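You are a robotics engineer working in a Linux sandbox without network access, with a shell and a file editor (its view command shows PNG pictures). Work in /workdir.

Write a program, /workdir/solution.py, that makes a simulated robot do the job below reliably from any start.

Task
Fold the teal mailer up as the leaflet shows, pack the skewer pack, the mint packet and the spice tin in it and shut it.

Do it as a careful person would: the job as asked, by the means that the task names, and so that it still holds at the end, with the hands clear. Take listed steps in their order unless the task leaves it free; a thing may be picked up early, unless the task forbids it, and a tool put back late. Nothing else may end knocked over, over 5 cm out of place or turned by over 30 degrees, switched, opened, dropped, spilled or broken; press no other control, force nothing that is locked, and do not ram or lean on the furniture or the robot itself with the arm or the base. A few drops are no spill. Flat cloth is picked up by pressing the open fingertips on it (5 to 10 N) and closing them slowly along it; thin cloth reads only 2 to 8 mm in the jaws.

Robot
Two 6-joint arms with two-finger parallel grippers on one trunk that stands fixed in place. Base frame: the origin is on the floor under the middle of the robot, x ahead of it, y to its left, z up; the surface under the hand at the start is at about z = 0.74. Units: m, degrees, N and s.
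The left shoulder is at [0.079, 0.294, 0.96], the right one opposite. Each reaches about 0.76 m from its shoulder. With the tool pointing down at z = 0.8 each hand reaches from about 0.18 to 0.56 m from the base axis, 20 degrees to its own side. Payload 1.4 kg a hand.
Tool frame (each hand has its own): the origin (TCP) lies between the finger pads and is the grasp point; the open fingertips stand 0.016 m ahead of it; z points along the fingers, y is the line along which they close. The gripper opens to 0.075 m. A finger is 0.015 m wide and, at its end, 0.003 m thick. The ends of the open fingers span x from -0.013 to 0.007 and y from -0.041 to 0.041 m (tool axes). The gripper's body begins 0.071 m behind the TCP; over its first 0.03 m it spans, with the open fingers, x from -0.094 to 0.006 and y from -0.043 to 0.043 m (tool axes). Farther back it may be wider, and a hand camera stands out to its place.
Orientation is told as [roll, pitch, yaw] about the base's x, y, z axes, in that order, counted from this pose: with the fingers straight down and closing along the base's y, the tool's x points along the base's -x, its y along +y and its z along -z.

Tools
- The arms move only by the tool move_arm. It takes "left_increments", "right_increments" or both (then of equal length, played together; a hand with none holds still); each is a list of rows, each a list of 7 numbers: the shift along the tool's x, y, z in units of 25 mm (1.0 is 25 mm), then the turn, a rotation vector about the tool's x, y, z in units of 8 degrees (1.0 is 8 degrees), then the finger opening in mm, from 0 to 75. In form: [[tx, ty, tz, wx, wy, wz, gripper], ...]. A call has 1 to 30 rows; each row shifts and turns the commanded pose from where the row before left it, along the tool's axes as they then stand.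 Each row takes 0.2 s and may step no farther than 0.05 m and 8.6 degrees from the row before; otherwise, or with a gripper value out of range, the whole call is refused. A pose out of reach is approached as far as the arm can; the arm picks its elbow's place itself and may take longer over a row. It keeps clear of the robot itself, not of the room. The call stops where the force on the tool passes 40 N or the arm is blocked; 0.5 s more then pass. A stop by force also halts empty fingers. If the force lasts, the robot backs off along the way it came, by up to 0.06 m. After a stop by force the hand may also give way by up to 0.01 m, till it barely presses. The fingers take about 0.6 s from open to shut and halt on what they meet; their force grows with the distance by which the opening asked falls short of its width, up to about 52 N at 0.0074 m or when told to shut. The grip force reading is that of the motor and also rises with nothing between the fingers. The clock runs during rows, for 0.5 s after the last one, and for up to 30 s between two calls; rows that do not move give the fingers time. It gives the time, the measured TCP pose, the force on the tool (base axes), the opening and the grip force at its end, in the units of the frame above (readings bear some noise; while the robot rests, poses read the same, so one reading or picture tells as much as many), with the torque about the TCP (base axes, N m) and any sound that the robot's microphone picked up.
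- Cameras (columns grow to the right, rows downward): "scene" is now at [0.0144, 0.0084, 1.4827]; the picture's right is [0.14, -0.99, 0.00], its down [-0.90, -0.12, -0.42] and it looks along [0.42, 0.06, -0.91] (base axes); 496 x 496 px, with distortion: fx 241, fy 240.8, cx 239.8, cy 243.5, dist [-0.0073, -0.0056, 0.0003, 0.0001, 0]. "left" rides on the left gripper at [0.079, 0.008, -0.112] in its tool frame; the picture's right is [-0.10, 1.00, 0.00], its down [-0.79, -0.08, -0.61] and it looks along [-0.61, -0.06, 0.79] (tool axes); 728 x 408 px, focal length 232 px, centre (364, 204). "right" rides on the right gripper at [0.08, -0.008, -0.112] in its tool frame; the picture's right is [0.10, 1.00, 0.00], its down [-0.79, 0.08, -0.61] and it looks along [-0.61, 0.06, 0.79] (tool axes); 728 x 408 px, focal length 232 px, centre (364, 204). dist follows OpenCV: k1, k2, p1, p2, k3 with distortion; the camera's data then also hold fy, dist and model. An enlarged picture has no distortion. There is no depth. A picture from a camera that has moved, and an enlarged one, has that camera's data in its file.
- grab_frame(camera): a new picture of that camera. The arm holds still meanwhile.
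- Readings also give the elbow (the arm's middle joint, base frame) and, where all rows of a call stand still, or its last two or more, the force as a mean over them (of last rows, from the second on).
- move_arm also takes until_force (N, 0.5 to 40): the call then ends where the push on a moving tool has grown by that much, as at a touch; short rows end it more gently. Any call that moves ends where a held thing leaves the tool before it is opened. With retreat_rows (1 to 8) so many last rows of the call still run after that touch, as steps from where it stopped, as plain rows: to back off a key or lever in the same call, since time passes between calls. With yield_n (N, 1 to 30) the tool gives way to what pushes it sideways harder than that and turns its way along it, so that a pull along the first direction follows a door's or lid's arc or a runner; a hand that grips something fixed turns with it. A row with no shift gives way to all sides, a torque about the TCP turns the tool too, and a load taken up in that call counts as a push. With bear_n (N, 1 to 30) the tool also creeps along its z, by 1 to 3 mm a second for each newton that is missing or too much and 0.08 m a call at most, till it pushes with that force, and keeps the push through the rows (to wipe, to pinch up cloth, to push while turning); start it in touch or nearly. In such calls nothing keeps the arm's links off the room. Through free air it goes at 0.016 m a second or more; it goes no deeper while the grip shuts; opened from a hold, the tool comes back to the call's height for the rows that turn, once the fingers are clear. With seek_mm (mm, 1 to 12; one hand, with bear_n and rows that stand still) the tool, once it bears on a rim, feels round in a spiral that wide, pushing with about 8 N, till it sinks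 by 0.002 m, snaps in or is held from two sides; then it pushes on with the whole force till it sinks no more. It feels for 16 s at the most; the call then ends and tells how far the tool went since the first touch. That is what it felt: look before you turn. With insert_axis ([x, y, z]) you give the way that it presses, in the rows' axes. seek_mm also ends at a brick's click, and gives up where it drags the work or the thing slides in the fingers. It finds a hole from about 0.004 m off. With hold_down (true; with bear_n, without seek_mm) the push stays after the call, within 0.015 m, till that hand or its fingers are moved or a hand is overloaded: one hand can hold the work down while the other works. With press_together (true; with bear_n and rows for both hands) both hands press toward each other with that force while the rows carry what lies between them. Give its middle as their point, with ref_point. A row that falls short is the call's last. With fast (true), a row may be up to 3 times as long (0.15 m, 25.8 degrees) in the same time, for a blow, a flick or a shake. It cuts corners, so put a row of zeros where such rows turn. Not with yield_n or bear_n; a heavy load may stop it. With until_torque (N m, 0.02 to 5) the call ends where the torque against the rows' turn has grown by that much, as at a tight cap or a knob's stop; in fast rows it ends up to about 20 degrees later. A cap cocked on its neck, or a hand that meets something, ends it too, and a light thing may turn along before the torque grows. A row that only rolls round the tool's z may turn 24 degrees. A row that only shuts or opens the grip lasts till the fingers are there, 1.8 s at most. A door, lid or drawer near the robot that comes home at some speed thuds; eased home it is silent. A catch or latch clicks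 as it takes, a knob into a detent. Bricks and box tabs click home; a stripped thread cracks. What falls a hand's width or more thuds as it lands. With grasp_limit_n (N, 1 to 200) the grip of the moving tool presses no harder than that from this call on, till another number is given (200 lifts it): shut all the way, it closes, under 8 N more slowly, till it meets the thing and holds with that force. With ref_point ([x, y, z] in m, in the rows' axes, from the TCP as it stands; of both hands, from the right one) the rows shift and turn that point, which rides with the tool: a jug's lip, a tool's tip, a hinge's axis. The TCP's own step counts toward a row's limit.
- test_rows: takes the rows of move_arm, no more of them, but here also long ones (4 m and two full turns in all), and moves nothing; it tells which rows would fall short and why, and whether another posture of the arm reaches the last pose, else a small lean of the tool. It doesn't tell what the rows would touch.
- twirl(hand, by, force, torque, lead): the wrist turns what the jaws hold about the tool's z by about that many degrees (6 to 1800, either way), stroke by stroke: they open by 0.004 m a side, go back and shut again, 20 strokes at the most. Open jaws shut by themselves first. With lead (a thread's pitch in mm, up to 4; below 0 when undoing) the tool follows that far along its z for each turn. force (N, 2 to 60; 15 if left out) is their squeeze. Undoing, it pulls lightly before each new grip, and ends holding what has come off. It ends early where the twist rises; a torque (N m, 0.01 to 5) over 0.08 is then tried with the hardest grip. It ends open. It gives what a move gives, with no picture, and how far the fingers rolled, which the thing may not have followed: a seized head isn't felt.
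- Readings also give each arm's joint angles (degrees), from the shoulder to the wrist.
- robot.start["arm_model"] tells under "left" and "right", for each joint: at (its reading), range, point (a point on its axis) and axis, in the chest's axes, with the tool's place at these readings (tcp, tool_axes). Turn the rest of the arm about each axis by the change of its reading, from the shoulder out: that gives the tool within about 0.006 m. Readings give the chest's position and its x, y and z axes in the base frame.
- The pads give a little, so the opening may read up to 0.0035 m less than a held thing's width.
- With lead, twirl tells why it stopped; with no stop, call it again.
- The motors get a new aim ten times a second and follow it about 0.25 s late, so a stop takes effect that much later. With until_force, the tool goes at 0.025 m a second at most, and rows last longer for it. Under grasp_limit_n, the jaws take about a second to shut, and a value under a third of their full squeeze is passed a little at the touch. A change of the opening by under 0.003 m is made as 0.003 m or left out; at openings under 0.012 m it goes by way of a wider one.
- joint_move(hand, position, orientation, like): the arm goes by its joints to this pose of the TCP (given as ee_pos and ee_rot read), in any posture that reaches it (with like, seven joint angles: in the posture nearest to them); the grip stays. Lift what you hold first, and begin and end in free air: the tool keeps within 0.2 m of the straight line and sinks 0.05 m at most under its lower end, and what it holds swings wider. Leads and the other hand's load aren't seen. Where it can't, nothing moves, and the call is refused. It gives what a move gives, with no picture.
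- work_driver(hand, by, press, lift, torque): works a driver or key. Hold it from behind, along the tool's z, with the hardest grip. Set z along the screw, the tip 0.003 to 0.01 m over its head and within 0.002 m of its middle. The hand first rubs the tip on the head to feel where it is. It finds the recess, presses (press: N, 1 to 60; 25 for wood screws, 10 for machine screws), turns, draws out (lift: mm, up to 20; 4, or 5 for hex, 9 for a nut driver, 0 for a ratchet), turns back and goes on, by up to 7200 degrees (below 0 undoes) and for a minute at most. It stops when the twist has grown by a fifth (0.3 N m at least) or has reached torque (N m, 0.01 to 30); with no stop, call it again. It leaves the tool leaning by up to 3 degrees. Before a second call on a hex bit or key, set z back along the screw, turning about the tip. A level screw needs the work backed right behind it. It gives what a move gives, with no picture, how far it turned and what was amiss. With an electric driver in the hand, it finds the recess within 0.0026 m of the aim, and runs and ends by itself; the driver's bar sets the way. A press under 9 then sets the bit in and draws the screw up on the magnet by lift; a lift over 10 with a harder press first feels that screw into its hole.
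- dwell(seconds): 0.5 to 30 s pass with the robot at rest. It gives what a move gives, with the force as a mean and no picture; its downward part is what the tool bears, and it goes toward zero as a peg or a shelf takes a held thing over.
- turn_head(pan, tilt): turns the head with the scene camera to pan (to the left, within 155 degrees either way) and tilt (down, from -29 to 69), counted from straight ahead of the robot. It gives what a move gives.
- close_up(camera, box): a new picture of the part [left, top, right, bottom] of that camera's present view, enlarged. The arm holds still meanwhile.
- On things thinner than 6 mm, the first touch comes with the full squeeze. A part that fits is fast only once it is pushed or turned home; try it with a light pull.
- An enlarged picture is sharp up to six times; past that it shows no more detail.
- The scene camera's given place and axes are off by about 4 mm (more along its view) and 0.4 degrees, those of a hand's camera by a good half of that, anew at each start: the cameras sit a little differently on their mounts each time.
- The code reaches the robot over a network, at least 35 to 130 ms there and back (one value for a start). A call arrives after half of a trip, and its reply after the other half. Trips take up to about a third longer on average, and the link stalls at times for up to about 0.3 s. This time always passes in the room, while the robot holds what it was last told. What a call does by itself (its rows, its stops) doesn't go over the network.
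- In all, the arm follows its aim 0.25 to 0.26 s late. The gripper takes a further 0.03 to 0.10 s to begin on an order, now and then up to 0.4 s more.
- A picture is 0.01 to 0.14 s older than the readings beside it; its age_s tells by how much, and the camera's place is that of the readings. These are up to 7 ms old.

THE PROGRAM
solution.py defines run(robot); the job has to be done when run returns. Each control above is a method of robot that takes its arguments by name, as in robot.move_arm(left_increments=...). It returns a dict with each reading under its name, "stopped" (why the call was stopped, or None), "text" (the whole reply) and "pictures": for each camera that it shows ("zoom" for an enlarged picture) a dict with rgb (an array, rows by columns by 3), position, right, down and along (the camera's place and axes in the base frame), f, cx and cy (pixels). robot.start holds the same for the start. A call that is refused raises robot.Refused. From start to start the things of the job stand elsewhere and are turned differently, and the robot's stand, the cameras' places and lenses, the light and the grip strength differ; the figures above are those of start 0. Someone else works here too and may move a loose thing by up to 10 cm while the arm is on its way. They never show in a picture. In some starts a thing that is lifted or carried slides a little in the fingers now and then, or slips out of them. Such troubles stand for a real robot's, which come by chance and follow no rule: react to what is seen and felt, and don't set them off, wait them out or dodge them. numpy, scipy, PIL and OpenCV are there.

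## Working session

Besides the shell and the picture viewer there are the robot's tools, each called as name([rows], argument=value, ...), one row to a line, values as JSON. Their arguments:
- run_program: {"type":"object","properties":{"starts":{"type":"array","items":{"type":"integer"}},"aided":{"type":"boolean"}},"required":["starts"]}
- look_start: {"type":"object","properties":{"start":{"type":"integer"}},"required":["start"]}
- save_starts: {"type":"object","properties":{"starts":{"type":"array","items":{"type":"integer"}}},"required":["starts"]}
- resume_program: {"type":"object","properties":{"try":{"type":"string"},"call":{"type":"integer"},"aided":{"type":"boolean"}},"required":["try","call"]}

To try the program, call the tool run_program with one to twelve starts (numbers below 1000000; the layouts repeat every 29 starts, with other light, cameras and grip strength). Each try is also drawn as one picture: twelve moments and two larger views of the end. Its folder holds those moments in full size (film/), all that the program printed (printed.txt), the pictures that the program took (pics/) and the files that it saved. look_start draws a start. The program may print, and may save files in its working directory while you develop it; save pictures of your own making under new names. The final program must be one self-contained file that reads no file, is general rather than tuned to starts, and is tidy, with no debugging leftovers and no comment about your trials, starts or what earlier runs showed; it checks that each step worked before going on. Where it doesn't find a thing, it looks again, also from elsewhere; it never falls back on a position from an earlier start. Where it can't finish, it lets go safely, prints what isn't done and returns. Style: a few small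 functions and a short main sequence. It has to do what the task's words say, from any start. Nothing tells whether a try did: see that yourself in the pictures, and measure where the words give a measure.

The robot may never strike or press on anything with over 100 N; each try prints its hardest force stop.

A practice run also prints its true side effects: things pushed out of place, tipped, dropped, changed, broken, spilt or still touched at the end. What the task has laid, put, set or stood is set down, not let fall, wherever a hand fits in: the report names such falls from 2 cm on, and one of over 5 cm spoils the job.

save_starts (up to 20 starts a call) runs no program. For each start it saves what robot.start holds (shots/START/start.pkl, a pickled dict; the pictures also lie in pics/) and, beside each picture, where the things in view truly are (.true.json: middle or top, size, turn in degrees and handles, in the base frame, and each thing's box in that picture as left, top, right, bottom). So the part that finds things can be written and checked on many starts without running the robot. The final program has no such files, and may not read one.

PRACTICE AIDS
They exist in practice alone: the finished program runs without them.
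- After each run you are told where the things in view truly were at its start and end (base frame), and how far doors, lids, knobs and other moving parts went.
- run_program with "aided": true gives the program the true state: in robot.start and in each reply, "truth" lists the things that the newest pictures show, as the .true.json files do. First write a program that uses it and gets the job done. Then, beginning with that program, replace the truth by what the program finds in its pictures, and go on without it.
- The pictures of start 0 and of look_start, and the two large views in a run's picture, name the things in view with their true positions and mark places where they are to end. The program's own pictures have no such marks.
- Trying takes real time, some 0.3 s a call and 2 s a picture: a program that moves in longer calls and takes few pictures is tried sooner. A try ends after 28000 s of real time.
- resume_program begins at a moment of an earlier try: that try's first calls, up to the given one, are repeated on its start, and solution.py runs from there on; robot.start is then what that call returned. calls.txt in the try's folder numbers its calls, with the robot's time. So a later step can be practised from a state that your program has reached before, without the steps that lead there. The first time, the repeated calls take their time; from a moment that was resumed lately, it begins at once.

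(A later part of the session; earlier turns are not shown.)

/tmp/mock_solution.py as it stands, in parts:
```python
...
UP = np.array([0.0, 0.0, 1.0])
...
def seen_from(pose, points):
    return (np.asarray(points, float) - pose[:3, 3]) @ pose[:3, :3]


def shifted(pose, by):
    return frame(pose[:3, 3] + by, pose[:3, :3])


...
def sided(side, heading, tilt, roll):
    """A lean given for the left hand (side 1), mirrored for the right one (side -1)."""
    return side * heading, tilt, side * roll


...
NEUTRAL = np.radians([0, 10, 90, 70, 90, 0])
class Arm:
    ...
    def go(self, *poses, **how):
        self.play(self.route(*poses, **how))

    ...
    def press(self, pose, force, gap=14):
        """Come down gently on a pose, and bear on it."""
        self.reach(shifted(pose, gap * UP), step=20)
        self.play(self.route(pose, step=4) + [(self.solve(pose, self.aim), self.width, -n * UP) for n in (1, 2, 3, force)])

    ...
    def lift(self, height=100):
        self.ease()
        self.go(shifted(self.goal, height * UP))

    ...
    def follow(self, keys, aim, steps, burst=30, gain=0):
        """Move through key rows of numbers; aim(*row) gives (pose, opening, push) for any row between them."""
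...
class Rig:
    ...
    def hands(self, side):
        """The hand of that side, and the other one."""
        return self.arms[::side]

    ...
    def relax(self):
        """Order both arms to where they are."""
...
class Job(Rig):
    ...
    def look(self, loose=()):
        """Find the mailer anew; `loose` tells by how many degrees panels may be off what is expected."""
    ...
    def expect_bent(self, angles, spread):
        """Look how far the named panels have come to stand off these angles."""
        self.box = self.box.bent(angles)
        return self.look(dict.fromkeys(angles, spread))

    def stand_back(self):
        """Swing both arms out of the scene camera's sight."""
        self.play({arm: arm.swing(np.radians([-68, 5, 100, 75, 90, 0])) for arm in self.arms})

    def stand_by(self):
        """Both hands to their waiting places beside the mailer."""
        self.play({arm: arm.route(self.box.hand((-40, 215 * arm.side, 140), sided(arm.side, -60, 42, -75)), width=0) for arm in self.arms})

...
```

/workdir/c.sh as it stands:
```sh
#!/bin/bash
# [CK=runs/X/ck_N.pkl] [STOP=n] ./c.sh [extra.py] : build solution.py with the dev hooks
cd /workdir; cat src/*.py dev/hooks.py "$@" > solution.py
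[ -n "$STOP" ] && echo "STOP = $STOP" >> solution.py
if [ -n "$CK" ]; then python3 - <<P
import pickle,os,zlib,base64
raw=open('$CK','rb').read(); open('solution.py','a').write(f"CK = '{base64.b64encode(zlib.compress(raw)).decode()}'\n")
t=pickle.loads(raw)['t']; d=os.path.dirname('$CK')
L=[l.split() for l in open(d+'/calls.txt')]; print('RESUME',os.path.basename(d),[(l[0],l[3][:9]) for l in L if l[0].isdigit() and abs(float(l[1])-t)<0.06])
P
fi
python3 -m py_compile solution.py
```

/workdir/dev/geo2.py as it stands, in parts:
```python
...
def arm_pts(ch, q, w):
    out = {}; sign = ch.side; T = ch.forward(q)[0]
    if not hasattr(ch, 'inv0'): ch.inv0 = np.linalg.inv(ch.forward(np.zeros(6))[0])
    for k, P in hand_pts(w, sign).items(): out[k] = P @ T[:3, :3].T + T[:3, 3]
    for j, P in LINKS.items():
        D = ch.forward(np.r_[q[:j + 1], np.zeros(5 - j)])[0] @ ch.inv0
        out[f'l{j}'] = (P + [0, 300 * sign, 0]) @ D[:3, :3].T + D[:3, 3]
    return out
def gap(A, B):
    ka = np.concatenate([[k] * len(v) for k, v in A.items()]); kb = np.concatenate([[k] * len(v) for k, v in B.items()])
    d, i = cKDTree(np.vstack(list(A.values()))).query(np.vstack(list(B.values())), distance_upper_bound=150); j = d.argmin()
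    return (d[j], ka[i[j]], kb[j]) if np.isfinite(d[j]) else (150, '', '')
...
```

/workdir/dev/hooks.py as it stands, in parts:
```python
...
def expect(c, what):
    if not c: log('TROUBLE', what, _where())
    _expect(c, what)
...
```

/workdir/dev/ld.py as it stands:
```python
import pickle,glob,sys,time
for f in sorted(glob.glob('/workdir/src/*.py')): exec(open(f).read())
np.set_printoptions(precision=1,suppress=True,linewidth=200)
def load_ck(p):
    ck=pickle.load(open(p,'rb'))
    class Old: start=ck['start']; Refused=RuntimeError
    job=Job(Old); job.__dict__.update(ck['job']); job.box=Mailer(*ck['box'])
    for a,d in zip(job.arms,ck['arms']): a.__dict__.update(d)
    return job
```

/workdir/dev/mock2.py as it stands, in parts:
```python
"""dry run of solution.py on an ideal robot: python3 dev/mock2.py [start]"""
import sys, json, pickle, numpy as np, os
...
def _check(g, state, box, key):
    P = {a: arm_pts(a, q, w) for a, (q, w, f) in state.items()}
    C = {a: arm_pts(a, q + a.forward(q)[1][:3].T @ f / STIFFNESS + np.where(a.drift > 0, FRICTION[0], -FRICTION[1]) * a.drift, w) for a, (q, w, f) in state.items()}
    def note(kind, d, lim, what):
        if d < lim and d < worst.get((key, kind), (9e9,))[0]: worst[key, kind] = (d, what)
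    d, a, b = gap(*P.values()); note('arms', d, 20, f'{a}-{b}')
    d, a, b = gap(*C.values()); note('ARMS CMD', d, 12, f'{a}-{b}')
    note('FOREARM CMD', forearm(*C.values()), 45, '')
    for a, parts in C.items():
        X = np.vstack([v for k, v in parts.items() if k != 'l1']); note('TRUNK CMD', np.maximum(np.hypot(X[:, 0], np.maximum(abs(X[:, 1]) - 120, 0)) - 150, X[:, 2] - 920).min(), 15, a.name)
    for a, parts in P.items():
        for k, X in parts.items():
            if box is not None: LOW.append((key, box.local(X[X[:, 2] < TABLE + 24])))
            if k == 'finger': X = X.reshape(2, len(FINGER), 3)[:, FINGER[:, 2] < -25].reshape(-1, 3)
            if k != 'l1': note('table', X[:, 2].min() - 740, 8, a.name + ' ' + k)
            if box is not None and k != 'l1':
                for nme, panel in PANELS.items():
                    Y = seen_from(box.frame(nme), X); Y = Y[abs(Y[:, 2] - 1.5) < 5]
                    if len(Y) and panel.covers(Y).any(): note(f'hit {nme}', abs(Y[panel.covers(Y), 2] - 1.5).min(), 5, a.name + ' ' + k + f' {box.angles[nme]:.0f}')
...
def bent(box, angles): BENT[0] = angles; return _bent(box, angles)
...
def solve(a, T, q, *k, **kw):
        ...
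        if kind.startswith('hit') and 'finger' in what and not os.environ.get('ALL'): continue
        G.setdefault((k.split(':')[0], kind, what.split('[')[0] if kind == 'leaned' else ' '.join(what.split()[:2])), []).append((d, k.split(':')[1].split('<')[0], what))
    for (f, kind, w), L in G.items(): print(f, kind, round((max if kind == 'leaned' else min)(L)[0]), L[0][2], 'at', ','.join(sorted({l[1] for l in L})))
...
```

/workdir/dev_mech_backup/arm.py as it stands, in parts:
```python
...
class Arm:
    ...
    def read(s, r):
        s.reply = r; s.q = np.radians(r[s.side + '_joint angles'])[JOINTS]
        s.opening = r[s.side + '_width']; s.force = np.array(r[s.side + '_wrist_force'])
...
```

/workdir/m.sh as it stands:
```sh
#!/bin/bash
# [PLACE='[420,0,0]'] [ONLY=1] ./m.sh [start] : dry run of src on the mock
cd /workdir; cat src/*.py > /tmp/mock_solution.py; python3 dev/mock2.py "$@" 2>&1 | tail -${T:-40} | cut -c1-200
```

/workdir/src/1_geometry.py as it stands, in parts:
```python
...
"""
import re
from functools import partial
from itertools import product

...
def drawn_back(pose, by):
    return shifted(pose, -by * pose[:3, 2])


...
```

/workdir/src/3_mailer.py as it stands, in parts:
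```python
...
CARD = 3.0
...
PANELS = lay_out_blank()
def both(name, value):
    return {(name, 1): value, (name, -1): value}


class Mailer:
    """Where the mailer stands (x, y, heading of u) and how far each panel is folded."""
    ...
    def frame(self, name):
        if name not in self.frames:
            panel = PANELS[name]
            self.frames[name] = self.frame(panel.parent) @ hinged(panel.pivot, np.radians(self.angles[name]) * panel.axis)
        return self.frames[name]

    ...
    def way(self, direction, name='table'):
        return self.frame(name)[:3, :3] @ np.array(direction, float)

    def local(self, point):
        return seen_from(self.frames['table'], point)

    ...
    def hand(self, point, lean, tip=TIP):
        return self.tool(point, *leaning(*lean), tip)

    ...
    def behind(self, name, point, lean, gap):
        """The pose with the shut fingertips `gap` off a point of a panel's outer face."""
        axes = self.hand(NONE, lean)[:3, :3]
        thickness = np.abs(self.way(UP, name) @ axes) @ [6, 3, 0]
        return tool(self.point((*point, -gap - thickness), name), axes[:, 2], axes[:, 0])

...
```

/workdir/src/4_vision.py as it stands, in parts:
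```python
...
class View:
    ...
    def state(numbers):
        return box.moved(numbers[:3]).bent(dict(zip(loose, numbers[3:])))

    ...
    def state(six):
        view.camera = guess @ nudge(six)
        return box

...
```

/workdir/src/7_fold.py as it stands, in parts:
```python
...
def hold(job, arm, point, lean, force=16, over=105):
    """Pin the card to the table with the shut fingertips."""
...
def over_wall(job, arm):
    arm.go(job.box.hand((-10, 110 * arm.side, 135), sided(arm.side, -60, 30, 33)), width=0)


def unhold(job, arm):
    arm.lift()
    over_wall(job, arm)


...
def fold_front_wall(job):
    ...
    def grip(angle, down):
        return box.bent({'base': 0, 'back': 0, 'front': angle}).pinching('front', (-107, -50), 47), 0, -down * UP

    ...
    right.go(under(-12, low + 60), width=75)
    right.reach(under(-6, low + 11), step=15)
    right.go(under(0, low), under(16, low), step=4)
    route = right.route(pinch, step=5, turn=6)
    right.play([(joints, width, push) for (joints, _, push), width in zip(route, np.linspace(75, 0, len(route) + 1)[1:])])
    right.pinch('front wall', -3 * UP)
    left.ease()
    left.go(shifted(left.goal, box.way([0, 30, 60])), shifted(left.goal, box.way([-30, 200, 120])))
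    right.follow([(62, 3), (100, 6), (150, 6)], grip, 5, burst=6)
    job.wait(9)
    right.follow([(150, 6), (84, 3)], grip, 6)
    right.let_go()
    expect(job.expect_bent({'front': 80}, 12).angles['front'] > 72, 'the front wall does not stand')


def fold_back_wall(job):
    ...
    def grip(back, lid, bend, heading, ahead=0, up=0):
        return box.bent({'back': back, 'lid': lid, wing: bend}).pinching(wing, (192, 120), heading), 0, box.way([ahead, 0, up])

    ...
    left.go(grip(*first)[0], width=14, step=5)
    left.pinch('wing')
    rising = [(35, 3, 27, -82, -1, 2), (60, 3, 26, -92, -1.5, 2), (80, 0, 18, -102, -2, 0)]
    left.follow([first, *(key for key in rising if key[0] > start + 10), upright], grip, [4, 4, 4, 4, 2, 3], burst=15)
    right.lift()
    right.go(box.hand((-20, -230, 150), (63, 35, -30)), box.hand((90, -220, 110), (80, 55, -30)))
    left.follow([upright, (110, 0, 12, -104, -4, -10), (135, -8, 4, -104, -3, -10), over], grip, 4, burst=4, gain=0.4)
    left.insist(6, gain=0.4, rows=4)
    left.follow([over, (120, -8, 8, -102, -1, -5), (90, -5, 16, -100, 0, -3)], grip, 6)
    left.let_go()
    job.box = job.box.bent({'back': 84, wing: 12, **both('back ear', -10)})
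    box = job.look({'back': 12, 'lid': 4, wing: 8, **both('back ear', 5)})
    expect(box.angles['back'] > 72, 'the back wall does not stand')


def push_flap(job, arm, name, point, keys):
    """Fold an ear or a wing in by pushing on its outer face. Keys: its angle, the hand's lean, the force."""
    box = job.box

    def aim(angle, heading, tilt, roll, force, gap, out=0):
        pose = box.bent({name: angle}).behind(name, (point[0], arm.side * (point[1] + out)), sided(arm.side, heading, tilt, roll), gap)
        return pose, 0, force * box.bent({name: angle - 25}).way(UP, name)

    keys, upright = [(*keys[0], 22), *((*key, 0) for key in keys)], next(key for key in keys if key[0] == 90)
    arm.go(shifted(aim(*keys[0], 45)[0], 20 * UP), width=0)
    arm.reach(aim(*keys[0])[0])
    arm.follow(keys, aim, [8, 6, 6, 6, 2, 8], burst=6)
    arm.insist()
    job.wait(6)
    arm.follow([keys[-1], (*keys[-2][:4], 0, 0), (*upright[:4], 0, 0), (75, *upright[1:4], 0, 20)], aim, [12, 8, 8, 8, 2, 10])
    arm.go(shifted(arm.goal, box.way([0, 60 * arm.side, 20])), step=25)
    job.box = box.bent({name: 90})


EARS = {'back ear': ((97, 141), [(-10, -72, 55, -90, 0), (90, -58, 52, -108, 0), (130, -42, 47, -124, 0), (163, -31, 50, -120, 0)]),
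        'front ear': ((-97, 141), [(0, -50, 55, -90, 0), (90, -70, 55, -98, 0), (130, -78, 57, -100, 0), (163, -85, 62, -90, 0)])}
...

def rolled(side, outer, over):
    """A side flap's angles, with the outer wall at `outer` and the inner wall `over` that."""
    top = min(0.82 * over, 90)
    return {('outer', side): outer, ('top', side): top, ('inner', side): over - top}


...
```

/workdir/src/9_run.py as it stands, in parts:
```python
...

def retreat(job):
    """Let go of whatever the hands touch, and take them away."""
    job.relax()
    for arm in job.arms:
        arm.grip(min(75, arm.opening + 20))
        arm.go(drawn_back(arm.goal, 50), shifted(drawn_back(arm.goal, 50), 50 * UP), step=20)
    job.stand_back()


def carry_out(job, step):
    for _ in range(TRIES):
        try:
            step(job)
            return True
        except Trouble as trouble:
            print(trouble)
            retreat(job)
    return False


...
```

```bash
cd /workdir && python3 - <<'E'
s=open('src/7_fold.py').read()
s=s.replace("right.follow([(150, 6), (84, 3)], grip, 6)","right.follow([(150, 6), (100, 4)], grip, 6)")
s=s.replace("right.follow([(62, 3), (100, 6), (150, 6)], grip, 5, burst=6)","right.follow([(62, 3), (100, 6), (155, 6)], grip, 5, burst=6)").replace("[(150, 6), (100, 4)]","[(155, 6), (100, 4)]")
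s=s.replace("job.expect_bent({'front': 80}, 12).angles['front'] > 72","job.expect_bent({'front': 80, 'base': 12}, 25).angles['front'] > 72")
s=s.replace("(90, -5, 16, -100, 0, -3)], grip, 6)","(98, -5, 16, -100, 0, -3)], grip, 6)")
s=s.replace("keys, upright = [(*keys[0], 22)","keys, upright = [(*keys[0][:4], 0, 26)")
old=s[s.index("EARS = {"):s.index("def rolled(")]
new='''EARS = {'back ear': ((90, 144), [(-10, -72, 55, -90, 1), (90, -58, 52, -108, 1), (130, -42, 47, -124, 1), (163, -31, 50, -120, 0)]),
        'front ear': ((-90, 144), [(0, -68, 55, -90, 1), (90, -70, 55, -98, 1), (130, -78, 57, -100, 1), (163, -85, 62, -90, 0)])}


def fold_ears(job, side):
    arm, holder = job.hands(side)
    job.stand_by()
    over_wall(job, holder)
    job.box = hold(job, holder, (12, -13 * side), sided(side, 60, 27, -33)).bent({'front': 76, 'back': 74})
    for ear, (point, keys) in EARS.items():
        if job.box.angles[ear, side] < 80:
            push_flap(job, arm, (ear, side), point, keys)
    unhold(job, holder)
    job.stand_by()
    box = job.look({'front': 12, 'back': 12, **{(ear, side): 45 for ear in EARS}})
    expect(min(box.angles[ear, side] for ear in EARS) > 78, 'an ear has not stayed in')


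def square_up(job):
    """Press on the left ears and draw them together, which sets the front and back walls upright."""
    arm, box = job.left, job.box
    arm.go(box.hand((-30, 150, 110), (-72, 57, 0)), width=0)
    for wall, end in (('front', -1), ('back', 1)):
        def aim(angle, force):
            point = box.local(box.bent({wall: angle}).point((128.5 * end, 122, CARD / 2), (wall + ' ear', 1)))
            return box.hand(point, (point[0] / 5 - 70, 57, 0), [6, 0, -5]), 0, box.way([-0.3 * force * end, 0, -force])

        start = aim(box.angles[wall], 0)[0]
        arm.go(shifted(start, 25 * UP), step=25)
        arm.press(start, 4, 12)
        arm.follow([(box.angles[wall], 4), (92, 4)], aim, 3)
        arm.lift(30)
    arm.go(box.hand((0, 170, 130), (-65, 57, 0)))
    job.stand_by()
    box = job.expect_bent({'front': 82, 'back': 82}, 12)
    expect(min(box.angles['front'], box.angles['back']) > 77, 'the walls lean out')


'''
s=s.replace(old,new); open('src/7_fold.py','w').write(s)
s=open('dev/mock2.py').read()
s=s.replace("    d, a, b = gap(*P.values())","    for a, (q, w, f) in state.items(): note('ELBOW', 175 - np.degrees(q[2]), 19, a.name)\n    d, a, b = gap(*P.values())",1)
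open('dev/mock2.py','w').write(s)
E
PLACE='[413,0,0]' ./m.sh 0
```

```text
0 edge 204 at [413.   0.   0.]
The mailer is folded, packed and shut.
fold_front_wall ELBOW 16 right at 1092,1093,1094
fold_front_wall leaned 10 right[ 16.  79.  48.  85.  27. -57.] at 1100,1102
fold_front_wall table 8 right body at 1100
hold hit front 0 right body 80 at 1036
push_flap arms 5 cam-body at 1154,1155,1157
square_up hit ('wing', 1) 2 left body 12 at 1191
roll_side arms 8 l3-l3 at 1247
roll_side hit ('front ear', 1) 0 left body 90 at 1248,1250,1253,1254
roll_side hit ('top', 1) 2 left body 90 at 1248,1253,1254
roll_side hit ('outer', 1) 3 left body 90 at 1253,1254
roll_side hit ('inner', 1) 4 left body 90 at 1254
roll_side hit ('top', -1) 2 right body 90 at 1248,1253,1254
roll_side hit ('outer', -1) 3 right body 90 at 1253,1254
roll_side hit ('inner', -1) 4 right body 90 at 1254
take hit tuck 2 left l3 0 at 1293,1294
set_down hit tuck 5 left l3 0 at 1302
fold_tuck leaned 6 right[  12.   37.  144.  -85.   23. -110.] at 1377,1379
mock ok 703 s
```

```bash
cd /workdir && python3 - <<'E'
s=open('dev/mock2.py').read()
s=s.replace("append((d, k.split(':')[1].split('<')[0], what))","append((d, k.split(':')[1].split('<')[0] + ('<' + k.split('<')[1] if k.split(':')[0] in ('hold', 'push_flap') else ''), what))")
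open('dev/mock2.py','w').write(s)
s=open('src/7_fold.py').read()
s=s.replace("(point[0] / 5 - 70, 57, 0)","(8 * end - 62, 57, 0)")
open('src/7_fold.py','w').write(s)
E
cat > /tmp/a.py <<'E'
exec(open('/workdir/dev/ld.py').read()); exec(open('/workdir/dev/geo2.py').read())
job=load_ck('runs/069_start12/ck_6.pkl'); arm=job.left; H=job.right; box=Mailer([420,0,0]).bent({'front':76,'back':74})
for a in job.arms: a.errors*=0
qh=H.solve(box.hand((12,-13,5),(60,27,-33)),NEUTRAL)
for name,(point,keys) in EARS.items():
    for k in keys+([(130,-78,57,-90,0),(163,-80,62,-90,0),(163,-78,60,-100,0),(163,-85,62,-80,0)] if 'front' in name else []):
        pose=box.bent({(name,1):k[0]}).behind((name,1),point,k[1:4],22 if k is keys[0] else 0); q=arm.solve(pose,NEUTRAL); print(name,k,np.degrees(q),gap(arm_pts(arm,q,0),arm_pts(H,qh,0)))
E
python3 /tmp/a.py; PLACE='[420,0,0]' STEPS='[3,4,5,6,7,8]' ./m.sh 0
```

```text
back ear (-10, -72, 55, -90, 1) [ 0.7 57.7 88.6  9.1 39.1 30.6] (np.float64(137.13147500946343), np.str_('body'), np.str_('body'))
back ear (90, -58, 52, -108, 1) [  7.   38.8 128.4 -26.1  52.3  70.8] (np.float64(74.69275006086995), np.str_('finger'), np.str_('finger'))
back ear (130, -42, 47, -124, 1) [ 17.5  36.4 135.6 -36.3  72.3 106.7] (np.float64(35.79406752684882), np.str_('cam'), np.str_('body'))
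back ear (163, -31, 50, -120, 0) [ 23.1  40.6 134.6 -44.9  84.  114.9] (np.float64(5.44090013388293), np.str_('cam'), np.str_('body'))
front ear (0, -68, 55, -90, 1) [  0.2  33.7 149.6 -31.7  40.7  35.5] (np.float64(126.03989848682545), np.str_('finger'), np.str_('body'))
front ear (90, -70, 55, -98, 1) [  6.3  37.1 131.7 -21.2  42.8  48.8] (np.float64(68.73685407969222), np.str_('finger'), np.str_('finger'))
front ear (130, -78, 57, -100, 1) [ 10.2  40.8 126.1 -17.   39.   46.8] (np.float64(48.62568804802769), np.str_('finger'), np.str_('finger'))
front ear (163, -85, 62, -90, 0) [ 12.5  43.7 124.1 -17.3  32.6  33.9] (np.float64(43.73299092749966), np.str_('finger'), np.str_('finger'))
front ear (130, -78, 57, -90, 0) [ 10.7  39.7 125.8 -16.2  39.3  37.5] (np.float64(49.469974844818424), np.str_('finger'), np.str_('finger'))
front ear (163, -80, 62, -90, 0) [ 12.7  42.7 129.5 -28.2  35.4  41.7] (np.float64(44.48859492178352), np.str_('finger'), np.str_('finger'))
front ear (163, -78, 60, -100, 0) [ 12.7  42.4 131.2 -29.5  38.1  52.7] (np.float64(44.636741597642654), np.str_('finger'), np.str_('finger'))
front ear (163, -85, 62, -80, 0) [ 13.1  42.4 124.4 -17.1  32.9  24.8] (np.float64(40.93635924048178), np.str_('finger'), np.str_('finger'))
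0 edge 204 at [420.   0.   0.]
The mailer is folded, packed and shut.
fold_front_wall ELBOW 17 right at 1092,1093,1094
fold_front_wall leaned 11 right[ 16.  80.  46.  85.  27. -56.] at 1100,1102
hold hit front 0 right body 80 at 1036<fold_back_wall:1113
push_flap arms 5 cam-body at 1154<fold_ears:1173,1155<fold_ears:1173,1157<fold_ears:1173
square_up hit ('wing', 1) 0 left body 12 at 1191,1192
mock ok 310 s
```

```bash
cd /workdir && cat >> dev/ld.py <<'E'
exec(open('/workdir/dev/geo2.py').read())
def box_gap(box,parts,skip=()):
    best=(99,'','')
    for k,X in parts.items():
        if k in skip or k=='l1': continue
        for n,p in PANELS.items():
            Y=seen_from(box.frame(n),X); d=np.hypot(np.maximum((Y[:,:2]@p.sides[:,:2].T+p.sides[:,2]).max(1),0),np.maximum(abs(Y[:,2]-1.5)-1.5,0)).min()
            if d<best[0]: best=(round(d),k,n)
    return best
E
cat > /tmp/a.py <<'E'
exec(open('/workdir/dev/ld.py').read())
job=load_ck('runs/069_start12/ck_6.pkl'); arm=job.left; H=job.right; box=Mailer([420,0,0]).bent({'front':76,'back':74,('wing',1):12})
for a in job.arms: a.errors*=0
qh=H.solve(box.hand((12,-13,5),(60,27,-33)),NEUTRAL); name='back ear'
for k in [(163,-31,50,-120),(163,-38,50,-120),(163,-42,52,-124),(163,-45,55,-124),(163,-38,56,-115),(163,-31,56,-110),(163,-42,58,-110)]:
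    b=box.bent({(name,1):k[0]}); pose=b.behind((name,1),(90,144),k[1:4],0); q=arm.solve(pose,NEUTRAL); P=arm_pts(arm,q,0); print(name,k,np.degrees(q),gap(P,arm_pts(H,qh,0))[0].round(),box_gap(b,P,['finger']))
box=box.bent({**both('back ear',90),**both('front ear',90)})
for wall,end,leans in (('back',1,[(-54,57,0),(-45,57,0),(-54,57,-15),(-54,57,15),(-50,62,15),(-60,60,30)]),('front',-1,[(-70,57,0),(-78,57,0)])):
  for lean in leans:
    out=[]
    for ang in (60,92):
        b=box.bent({wall:ang}); p=b.local(b.point((128.5*end,122,1.5),(wall+' ear',1))); q=arm.solve(b.hand(p,lean,[6,0,-5]),NEUTRAL); out+=[np.degrees(q).round(),box_gap(b,arm_pts(arm,q,0),['finger'])]
    print(wall,lean,*out)
box=Mailer([425,0,0]).bent({'front':84})
for pt,lean in (((8,-18,5),(63,22,-30)),((14,-18,5),(63,22,-30)),((14,-18,5),(70,22,-30)),((14,-18,5),(70,22,-45)),((20,-18,5),(70,22,-30))):
    q=H.solve(box.hand(pt,lean),NEUTRAL); P=arm_pts(H,q,0); print(pt,lean,box_gap(box,P,['finger']),box_gap(box.bent({'front':0,'back':86}),P,['finger']))
E
python3 /tmp/a.py
```

```text
back ear (163, -31, 50, -120) [ 23.1  40.6 134.6 -44.9  84.  114.9] 5.0 (11, 'body', ('outer', 1))
back ear (163, -38, 50, -120) [ 20.2  41.1 132.3 -42.   76.4 108.3] 12.0 (11, 'body', ('top', 1))
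back ear (163, -42, 52, -124) [ 18.6  43.  132.  -44.6  71.7 109.1] 19.0 (4, 'body', ('outer', 1))
back ear (163, -45, 55, -124) [ 17.1  45.4 131.7 -48.7  67.4 107.1] 21.0 (0, 'body', ('top', 1))
back ear (163, -38, 56, -115) [ 19.5  44.9 134.4 -53.9  74.7 104.4] 10.0 (4, 'body', ('top', 1))
back ear (163, -31, 56, -110) [ 22.4  44.1 136.3 -56.1  82.9 105.2] 4.0 (9, 'body', ('top', 1))
back ear (163, -42, 58, -110) [ 17.5  46.1 132.9 -54.5  69.4  96.4] 18.0 (6, 'body', ('inner', 1))
back (-54, 57, 0) [ 17.  34. 119. -24.  60. -22.] (16, 'body', ('wing', 1)) [ 19.  29. 129. -30.  61. -21.] (0, 'body', ('wing', 1))
back (-45, 57, 0) [ 19.  33. 122. -30.  68. -15.] (23, 'body', ('wing', 1)) [ 21.  29. 132. -35.  70. -14.] (0, 'body', ('wing', 1))
back (-54, 57, -15) [ 15.  35. 117. -23.  58.  -9.] (9, 'body', ('wing', 1)) [ 17.  31. 127. -29.  60.  -7.] (0, 'body', ('wing', 1))
back (-54, 57, 15) [ 18.  33. 122. -26.  61. -36.] (19, 'body', ('wing', 1)) [ 20.  29. 132. -32.  62. -35.] (0, 'body', ('wing', 1))
back (-50, 62, 15) [ 18.  34. 127. -39.  62. -31.] (25, 'body', ('wing', 1)) [ 21.  30. 136. -45.  64. -30.] (0, 'body', ('wing', 1))
back (-60, 60, 30) [ 17.  34. 124. -30.  54. -55.] (16, 'body', ('wing', 1)) [ 19.  30. 134. -37.  56. -53.] (0, 'body', ('wing', 1))
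front (-70, 57, 0) [ 22.  16. 149. -31.  51. -31.] (38, 'body', 'front') [ 19.  22. 140. -26.  49. -34.] (33, 'body', 'front')
front (-78, 57, 0) [ 20.  17. 145. -21.  45. -41.] (38, 'body', 'front') [ 17.  23. 135. -16.  43. -44.] (34, 'body', 'front')
(8, -18, 5) (63, 22, -30) (16, 'body', 'front') (7, 'l3', 'tuck')
(14, -18, 5) (63, 22, -30) (22, 'body', 'front') (1, 'l3', 'tuck')
(14, -18, 5) (70, 22, -30) (20, 'body', 'front') (0, 'l3', 'tuck')
(14, -18, 5) (70, 22, -45) (7, 'body', 'front') (8, 'cam', ('wing', -1))
(20, -18, 5) (70, 22, -30) (25, 'body', 'front') (0, 'l3', 'tuck')
```

```bash
cd /workdir && cat > /tmp/a.py <<'E'
exec(open('/workdir/dev/ld.py').read())
job=load_ck('runs/069_start12/ck_6.pkl'); arm=job.left; H=job.right; box=Mailer([420,0,0]).bent({'front':76,'back':74,('wing',1):12})
for a in job.arms: a.errors*=0
qh=H.solve(box.hand((12,-13,5),(60,27,-33)),NEUTRAL)
for name,sg,keys in (('back ear',1,[(-10,-72,55,-90),(90,-58,52,-108),(130,-46,47,-120),(163,-40,48,-120),(163,-42,48,-115)]),('front ear',-1,[(0,-68,55,-90),(90,-70,55,-98),(130,-78,57,-100),(163,-85,62,-90)])):
  for k in keys:
    b=box.bent({(name,1):k[0]}); pose=b.behind((name,1),(93*sg,144),k[1:4],0); q=arm.solve(pose,NEUTRAL); P=arm_pts(arm,q,0); print(name,k,np.degrees(q),gap(P,arm_pts(H,qh,0))[0].round(),box_gap(b,P,['finger']))
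box=box.bent({**both('back ear',90),**both('front ear',90)})
for wall,end,leans in (('back',1,[(-65,57,60),(-70,57,70),(-55,57,60),(-55,62,70),(-60,65,45)]),('front',-1,[(-70,57,60),(-75,57,70)])):
  for lean in leans:
    out=[]
    for ang in (60,90):
        b=box.bent({wall:ang}); p=b.local(b.point((128.5*end,124,1.5),(wall+' ear',1))); q=arm.solve(b.hand(p,lean,[0,-8,-5]),NEUTRAL); out+=[np.degrees(q).round(),box_gap(b,arm_pts(arm,q,0),['finger'])]
    print(wall,lean,*out, b.hand(p,lean)[:3,1].round(2))
E
python3 /tmp/a.py
```

```text
back ear (-10, -72, 55, -90) [ 0.3 53.2 95.6  7.1 38.9 29.9] 130.0 (29, 'body', ('inner', 1))
back ear (90, -58, 52, -108) [  7.   38.3 128.2 -25.4  52.3  70.8] 73.0 (29, 'body', ('inner', 1))
back ear (130, -46, 47, -120) [ 15.9  36.2 132.8 -31.8  68.5  98.5] 41.0 (25, 'body', ('inner', 1))
back ear (163, -40, 48, -120) [ 19.6  39.5 130.3 -36.   75.  106. ] 14.0 (17, 'body', ('wing', 1))
back ear (163, -42, 48, -115) [ 18.7  39.4 128.8 -33.8  72.9  98.9] 16.0 (12, 'body', ('wing', 1))
front ear (0, -68, 55, -90) [  0.2  32.8 144.9 -26.   40.7  35.4] 115.0 (32, 'body', ('inner', 1))
front ear (90, -70, 55, -98) [  6.4  36.4 132.  -20.7  42.8  48.8] 67.0 (34, 'body', ('inner', 1))
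front ear (130, -78, 57, -100) [ 10.2  40.1 126.4 -16.6  39.   46.8] 47.0 (23, 'body', ('wing', 1))
front ear (163, -85, 62, -90) [ 12.5  43.1 124.4 -17.   32.6  33.9] 42.0 (25, 'body', ('front ear', 1))
back (-65, 57, 60) [ 17.  34. 124. -23.  51. -91.] (28, 'body', ('wing', 1)) [ 19.  30. 133. -30.  53. -90.] (0, 'body', ('wing', 1)) [ 0.7 -0.2  0.7]
back (-70, 57, 70) [  15.   35.  123.  -19.   47. -108.] (26, 'body', ('front ear', 1)) [  17.   31.  132.  -26.   48. -106.] (0, 'body', ('wing', 1)) [ 0.5 -0.4  0.8]
back (-55, 57, 60) [ 20.  33. 128. -32.  61. -81.] (30, 'body', ('front ear', 1)) [ 22.  30. 137. -39.  63. -79.] (0, 'body', ('wing', 1)) [ 0.7 -0.1  0.7]
back (-55, 62, 70) [ 19.  36. 132. -45.  59. -89.] (19, 'body', ('front ear', 1)) [ 21.  33. 141. -51.  61. -87.] (7, 'body', ('front ear', 1)) [ 0.5 -0.2  0.8]
back (-60, 65, 45) [ 16.  36. 128. -42.  51. -67.] (19, 'body', ('wing', 1)) [ 18.  33. 138. -48.  52. -66.] (0, 'body', ('wing', 1)) [0.8 0.1 0.6]
front (-70, 57, 60) [ 25.  17. 158. -42.  54. -89.] (36, 'body', 'front') [ 22.  22. 149. -37.  51. -91.] (32, 'body', 'front') [ 0.6 -0.3  0.7]
front (-75, 57, 70) [  23.   18.  157.  -38.   49. -105.] (39, 'body', 'front') [  20.   23.  148.  -32.   46. -108.] (33, 'body', 'front') [ 0.5 -0.4  0.8]
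```

```bash
cd /workdir && python3 - <<'E'
s=open('src/7_fold.py').read()
s=s.replace("((90, 144), [(-10, -72, 55, -90, 1), (90, -58, 52, -108, 1), (130, -42, 47, -124, 1), (163, -31, 50, -120, 0)])","((93, 144), [(-10, -72, 55, -90, 1), (90, -58, 52, -108, 1), (130, -46, 47, -120, 1), (163, -40, 48, -120, 0)])")
s=s.replace("((-90, 144)","((-93, 144)")
old=s[s.index("def square_up"):s.index("    job.stand_by()\n    box = job.expect_bent({'front': 82")]
new='''def square_up(job):
    """Press on the right ears and draw them together, which sets the front and back walls upright."""
    arm, box = job.right, job.box
    arm.go(box.hand((-30, -150, 110), (72, 57, 0)), width=0)
    for wall, end in (('front', -1), ('back', 1)):
        def aim(angle, force):
            point = box.local(box.bent({wall: angle}).point((128.5 * end, -125, CARD / 2), (wall + ' ear', -1)))
            return box.hand(point, (62 - 10 * end, 60, -10), [6, 0, -3]), 0, box.way([-0.3 * force * end, 0, -force])

        start = aim(box.angles[wall], 0)[0]
        arm.go(shifted(start, 25 * UP), step=25)
        arm.press(start, 4, 12)
        arm.follow([(box.angles[wall], 4), (90, 4)], aim, 3)
        arm.lift(30)
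    arm.go(box.hand((0, -170, 130), (65, 57, 0)))
'''
s=s.replace(old,new); open('src/7_fold.py','w').write(s)
E
PLACE='[425,0,0]' STEPS='[3,4,5,6,7,8]' ./m.sh 0; CK=runs/069_start0/ck_3.pkl ./c.sh
```

```text
0 edge 204 at [425.   0.   0.]
The mailer is folded, packed and shut.
fold_front_wall ELBOW 18 right at 1092,1093,1094
fold_front_wall leaned 11 right[ 16.  81.  44.  85.  27. -56.] at 1100,1102
hold hit front 0 right body 80 at 1036<fold_back_wall:1113
push_flap arms 14 cam-body at 1154<fold_ears:1173,1155<fold_ears:1173
push_flap hit ('wing', 1) 5 left body 12 at 1154<fold_ears:1173,1155<fold_ears:1173
square_up hit ('wing', -1) 1 right body 0 at 1192,1193
mock ok 309 s
RESUME 069_start0 [('103', 'move_arm')]
```

```bash
cd /workdir && python3 - <<'E'
s=open('src/9_run.py').read()
old=s[s.index("def retreat"):s.index("def carry_out")]
new='''def retreat(job):
    """Let go of whatever the hands touch, and take them away."""
    job.relax()
    for arm in job.arms:
        with suppress(Trouble):
            arm.grip(min(75, arm.opening + 20))
            arm.go(drawn_back(arm.goal, 40), step=20)
        with suppress(Trouble):
            arm.lift(70)
    with suppress(Trouble):
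        job.stand_back()


'''
s=s.replace(old,new); open('src/9_run.py','w').write(s)
s=open('src/1_geometry.py').read()
s=s.replace("import re\n","import re\nfrom contextlib import suppress\n"); open('src/1_geometry.py','w').write(s)
E
./c.sh
```

```text
(no output)
```

run_program(starts=[0,12,6,23], aided=true)

```text
start 0: the program ran to its end; ended at 426 s after 275 calls; force stops 0; side effects: none; picture: runs/070_start0/film.png
truly, at the start (base frame, m): teal mailer middle [0.424, 0.016, 0.741], turned -90.0 degrees; skewer pack middle [0.3, -0.295, 0.748], turned -112.0 degrees; teal mailer inside top [0.428, 0.016, 0.743], turned -90.0 degrees; mint packet middle [0.284, 0.262, 0.748], turned -157.0 degrees; spice tin middle [0.228, 0.411, 0.748], turned -64.0 degrees; teal mailer left front ear middle [0.329, 0.144, 0.741], turned to -0.0 degrees (shut 90.0, open 0.0); teal mailer front wall middle [0.327, 0.017, 0.741], turned to 0.0 degrees (shut 90.0, open 0.0); teal mailer right front ear middle [0.327, -0.111, 0.741], turned to -0.0 degrees (shut 90.0, open 0.0); teal mailer left wall top middle [0.425, 0.194, 0.741], turned to 0.0 degrees (shut 90.0, open 0.0); teal mailer left inner wall middle [0.425, 0.232, 0.741], turned to 0.0 degrees (shut 90.0, open 0.0); teal mailer left outer wall middle [0.425, 0.155, 0.741], turned to 0.0 degrees (shut 90.0, open 0.0); teal mailer right outer wall middle [0.423, -0.123, 0.741], turned to 0.0 degrees (shut 90.0, open 0.0); teal mailer right wall top middle [0.423, -0.162, 0.741], turned to 0.0 degrees (shut 90.0, open 0.0); teal mailer left back ear middle [0.52, 0.143, 0.741], turned to 0.0 degrees (shut 90.0, open 0.0); teal mailer right inner wall middle [0.422, -0.2, 0.741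], turned to 0.0 degrees (shut 90.0, open 0.0); teal mailer right back ear middle [0.519, -0.112, 0.741], turned to 0.0 degrees (shut 90.0, open 0.0)
truly, at the end (base frame, m): teal mailer middle [0.445, -0.014, 0.741], turned -99.0 degrees; skewer pack middle [0.273, -0.432, 0.748], turned -116.0 degrees; teal mailer inside top [0.449, -0.015, 0.743], turned -99.0 degrees; mint packet middle [0.386, 0.407, 0.748], turned -157.0 degrees; spice tin middle [0.271, 0.387, 0.748], turned -66.0 degrees; linen caddy middle [0.405, 0.785, 0.76], turned -90.0 degrees
truly, parts that move: teal mailer left front ear turns from 90 (shut) to 0 (open) degrees: -0 at the start, -11.1 to 33.3 on the way, 16.9 at the end; teal mailer front wall turns from 90 (shut) to 0 (open) degrees: 0 at the start, 0 to 141.6 on the way, 83.8 at the end; teal mailer right front ear turns from 90 (shut) to 0 (open) degrees: -0 at the start, -11.1 to -0 on the way, -0.7 at the end; teal mailer left wall top turns from 90 (shut) to 0 (open) degrees: 0 at the start, 0 to 1.2 on the way, 1 at the end; teal mailer left inner wall turns from 90 (shut) to 0 (open) degrees: 0 at the start, 0 to 0 on the way, 0 at the end; teal mailer left outer wall turns from 90 (shut) to 0 (open) degrees: 0 at the start, -1.5 to 1.9 on the way, 0 at the end; teal mailer right outer wall turns from 90 (shut) to 0 (open) degrees: 0 at the start, 0 to 1.9 on the way, 0 at the end; teal mailer right wall top turns from 90 (shut) to 0 (open) degrees: 0 at the start, 0 to 0 on the way, 0 at the end
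an ear has not stayed in
Not done: fold the left ears, fold the right ears, square the walls up, lock the left wall, lock the right wall, pack the skewer pack, pack the mint packet, pack the spice tin, fold the tuck flap, fold the left wing, fold the right wing, shut the lid

start 12: the program ran to its end; ended at 830 s after 571 calls; force stops 1, the hardest at 40 N; side effects: none; picture: runs/070_start12/film.png
truly, at the start (base frame, m): teal mailer middle [0.276, 0.117, 0.741], turned -91.0 degrees; skewer pack middle [0.376, -0.327, 0.748], turned -115.0 degrees; teal mailer inside top [0.28, 0.117, 0.743], turned -91.0 degrees; mint packet middle [0.438, 0.386, 0.748], turned 128.0 degrees; spice tin middle [0.227, 0.463, 0.748], turned 122.0 degrees; teal mailer right outer wall middle [0.274, -0.022, 0.741], turned to 0.0 degrees (shut 90.0, open 0.0); teal mailer right front ear middle [0.178, -0.009, 0.741], turned to -0.0 degrees (shut 90.0, open 0.0); teal mailer right wall top middle [0.273, -0.061, 0.741], turned to 0.0 degrees (shut 90.0, open 0.0); teal mailer front wall middle [0.179, 0.119, 0.741], turned to 0.0 degrees (shut 90.0, open 0.0); teal mailer right back ear middle [0.37, -0.012, 0.741], turned to 0.0 degrees (shut 90.0, open 0.0); teal mailer back wall middle [0.373, 0.115, 0.741], turned to -0.0 degrees (shut 90.0, open 0.0); teal mailer right inner wall middle [0.273, -0.099, 0.741], turned to 0.0 degrees (shut 90.0, open 0.0); teal mailer left inner wall middle [0.28, 0.333, 0.741], turned to 0.0 degrees (shut 90.0, open 0.0); teal mailer left wall top middle [0.279, 0.295, 0.741], turned to 0.0 degrees (shut 90.0, open 0.0); teal mailer right lid wing middle [0.467, -0.005, 0.741], turned to 0.0 degrees (shut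 90.0, open 0.0); teal mailer left outer wall middle [0.278, 0.256, 0.741], turned to 0.0 degrees (shut 90.0, open 0.0)
truly, at the end (base frame, m): teal mailer middle [0.435, 0.04, 0.741], turned -87.0 degrees; skewer pack middle [0.445, 0.028, 0.751], turned -98.0 degrees; teal mailer inside top [0.439, 0.04, 0.743], turned -87.0 degrees; mint packet middle [0.483, 0.441, 0.748], turned 129.0 degrees; spice tin middle [0.287, 0.47, 0.748], turned 121.0 degrees
truly, parts that move: teal mailer right outer wall turns from 90 (shut) to 0 (open) degrees: 0 at the start, -0.1 to 91.3 on the way, 47.9 at the end; teal mailer right front ear turns from 90 (shut) to 0 (open) degrees: -0 at the start, -6.7 to 159.5 on the way, 93.7 at the end; teal mailer right wall top turns from 90 (shut) to 0 (open) degrees: 0 at the start, -0.2 to 78.9 on the way, 45.1 at the end; teal mailer front wall turns from 90 (shut) to 0 (open) degrees: 0 at the start, 0 to 139.2 on the way, 82.6 at the end; teal mailer right back ear turns from 90 (shut) to 0 (open) degrees: 0 at the start, -18.3 to 156.1 on the way, 92.6 at the end; teal mailer back wall turns from 90 (shut) to 0 (open) degrees: -0 at the start, -0 to 144.4 on the way, 82.2 at the end; teal mailer right inner wall turns from 90 (shut) to 0 (open) degrees: 0 at the start, -0.1 to 119.5 on the way, 66.9 at the end; teal mailer left inner wall turns from 90 (shut) to 0 (open) degrees: 0 at the start, 0 to 119.3 on the way, 66.3 at the end
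the fingers missed the skewer pack
Not done: pack the skewer pack, pack the mint packet, pack the spice tin, fold the tuck flap, fold the left wing, fold the right wing, shut the lid

start 6: the program ran to its end; ended at 407 s after 297 calls; force stops 0; side effects: none; picture: runs/070_start6/film.png
truly, at the start (base frame, m): teal mailer middle [0.46, -0.041, 0.741], turned 80.0 degrees; skewer pack middle [0.382, -0.5, 0.748], turned -1.0 degrees; teal mailer inside top [0.456, -0.041, 0.743], turned 80.0 degrees; mint packet middle [0.421, 0.279, 0.748], turned -42.0 degrees; spice tin middle [0.278, 0.358, 0.748], turned 36.0 degrees; teal mailer left back ear middle [0.343, -0.149, 0.741], turned to 0.0 degrees (shut 90.0, open 0.0); teal mailer right back ear middle [0.389, 0.102, 0.741], turned to 0.0 degrees (shut 90.0, open 0.0); teal mailer left outer wall middle [0.435, -0.178, 0.741], turned to 0.0 degrees (shut 90.0, open 0.0); teal mailer left wall top middle [0.428, -0.216, 0.741], turned to 0.0 degrees (shut 90.0, open 0.0); teal mailer right lid wing middle [0.292, 0.11, 0.741], turned to 0.0 degrees (shut 90.0, open 0.0); teal mailer left inner wall middle [0.421, -0.254, 0.741], turned to 0.0 degrees (shut 90.0, open 0.0); teal mailer left lid wing middle [0.249, -0.123, 0.741], turned to 0.0 degrees (shut 90.0, open 0.0); teal mailer back wall middle [0.365, -0.024, 0.741], turned to -0.0 degrees (shut 90.0, open 0.0); teal mailer right wall top middle [0.492, 0.134, 0.741], turned to 0.0 degrees (shut 90.0, open 0.0); teal mailer right inner wall middle [0.499, 0.171, 0.741], turned to 0.0 degrees (shut 90.0, open 0.0); teal mailer right outer wall middle [0.485, 0.095, 0.741], turned to 0.0 degrees (shut 90.0, open 0.0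)
truly, at the end (base frame, m): teal mailer middle [0.411, -0.02, 0.741], turned -86.0 degrees; skewer pack middle [0.382, -0.5, 0.748], turned -1.0 degrees; teal mailer inside top [0.415, -0.02, 0.743], turned -86.0 degrees; mint packet middle [0.422, 0.404, 0.748], turned -41.0 degrees; spice tin middle [0.278, 0.358, 0.748], turned 36.0 degrees
truly, parts that move: teal mailer left back ear turns from 90 (shut) to 0 (open) degrees: 0 at the start, -16.1 to 152.6 on the way, 90.5 at the end; teal mailer right back ear turns from 90 (shut) to 0 (open) degrees: 0 at the start, -16.1 to 0.2 on the way, -3.1 at the end; teal mailer left outer wall turns from 90 (shut) to 0 (open) degrees: 0 at the start, 0 to 2.2 on the way, 0.2 at the end; teal mailer left wall top turns from 90 (shut) to 0 (open) degrees: 0 at the start, 0 to 0.4 on the way, 0.3 at the end; teal mailer right lid wing turns from 90 (shut) to 0 (open) degrees: 0 at the start, 0 to 0.1 on the way, 0.1 at the end; teal mailer left inner wall turns from 90 (shut) to 0 (open) degrees: 0 at the start, 0 to 0 on the way, -0 at the end; teal mailer left lid wing turns from 90 (shut) to 0 (open) degrees: 0 at the start, 0 to 29.3 on the way, 9.8 at the end; teal mailer back wall turns from 90 (shut) to 0 (open) degrees: -0 at the start, -0 to 143.5 on the way, 64.6 at the end
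the arm stopped: left hand out of reach, approached as far as the arm can
Not done: fold the left ears, fold the right ears, square the walls up, lock the left wall, lock the right wall, pack the skewer pack, pack the mint packet, pack the spice tin, fold the tuck flap, fold the left wing, fold the right wing, shut the lid

start 23: the program ran to its end; ended at 517 s after 381 calls; force stops 0; side effects: none; picture: runs/070_start23/film.png
truly, at the start (base frame, m): teal mailer middle [0.488, 0.293, 0.741], turned 179.0 degrees; skewer pack middle [0.474, -0.168, 0.748], turned 47.0 degrees; teal mailer inside top [0.488, 0.289, 0.743], turned 179.0 degrees; mint packet middle [0.507, 0.525, 0.748], turned 98.0 degrees; spice tin middle [0.307, 0.529, 0.748], turned -102.0 degrees; teal mailer right front ear middle [0.362, 0.391, 0.741], turned to -0.0 degrees (shut 90.0, open 0.0); teal mailer right lid wing middle [0.366, 0.102, 0.741], turned to 0.0 degrees (shut 90.0, open 0.0); teal mailer right wall top middle [0.31, 0.296, 0.741], turned to 0.0 degrees (shut 90.0, open 0.0); teal mailer right inner wall middle [0.272, 0.297, 0.741], turned to 0.0 degrees (shut 90.0, open 0.0); teal mailer right outer wall middle [0.349, 0.295, 0.741], turned to -0.0 degrees (shut 90.0, open 0.0); teal mailer right back ear middle [0.358, 0.199, 0.741], turned to 0.0 degrees (shut 90.0, open 0.0); teal mailer tuck flap middle [0.483, 0.009, 0.741], turned to -0.0 degrees (shut 90.0, open 0.0); teal mailer front wall middle [0.49, 0.389, 0.741], turned to 0.0 degrees (shut 90.0, open 0.0); teal mailer lid middle [0.484, 0.1, 0.741], turned to -0.0 degrees (shut 90.0, open 0.0); teal mailer back wall middle [0.486, 0.196, 0.741], turned to -0.0 degrees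 (shut 90.0, open 0.0); teal mailer left front ear middle [0.617, 0.386, 0.741], turned to -0.0 degrees (shut 90.0, open 0.0)
truly, at the end (base frame, m): teal mailer middle [0.435, -0.014, 0.741], turned -92.0 degrees; skewer pack middle [0.478, -0.39, 0.748], turned 46.0 degrees; teal mailer inside top [0.439, -0.015, 0.743], turned -92.0 degrees; mint packet middle [0.416, 0.534, 0.748], turned 98.0 degrees; spice tin middle [0.307, 0.529, 0.748], turned -102.0 degrees
truly, parts that move: teal mailer right front ear turns from 90 (shut) to 0 (open) degrees: -0 at the start, -14.7 to 0.2 on the way, -1.1 at the end; teal mailer right lid wing turns from 90 (shut) to 0 (open) degrees: 0 at the start, 0 to 0.3 on the way, 0.2 at the end; teal mailer right wall top turns from 90 (shut) to 0 (open) degrees: 0 at the start, -0.2 to 0.4 on the way, -0 at the end; teal mailer right inner wall turns from 90 (shut) to 0 (open) degrees: 0 at the start, -0.4 to 0.1 on the way, 0 at the end; teal mailer right outer wall turns from 90 (shut) to 0 (open) degrees: -0 at the start, -0 to 1.3 on the way, 0 at the end; teal mailer right back ear turns from 90 (shut) to 0 (open) degrees: 0 at the start, -15.9 to 0.2 on the way, -2.8 at the end; teal mailer tuck flap turns from 90 (shut) to 0 (open) degrees: -0 at the start, -0 to 0.2 on the way, 0.2 at the end; teal mailer front wall turns from 90 (shut) to 0 (open) degrees: 0 at the start, -0.1 to 143.3 on the way, 85 at the end
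an ear has not stayed in
Not done: fold the left ears, fold the right ears, square the walls up, lock the left wall, lock the right wall, pack the skewer pack, pack the mint packet, pack the spice tin, fold the tuck flap, fold the left wing, fold the right wing, shut the lid
```

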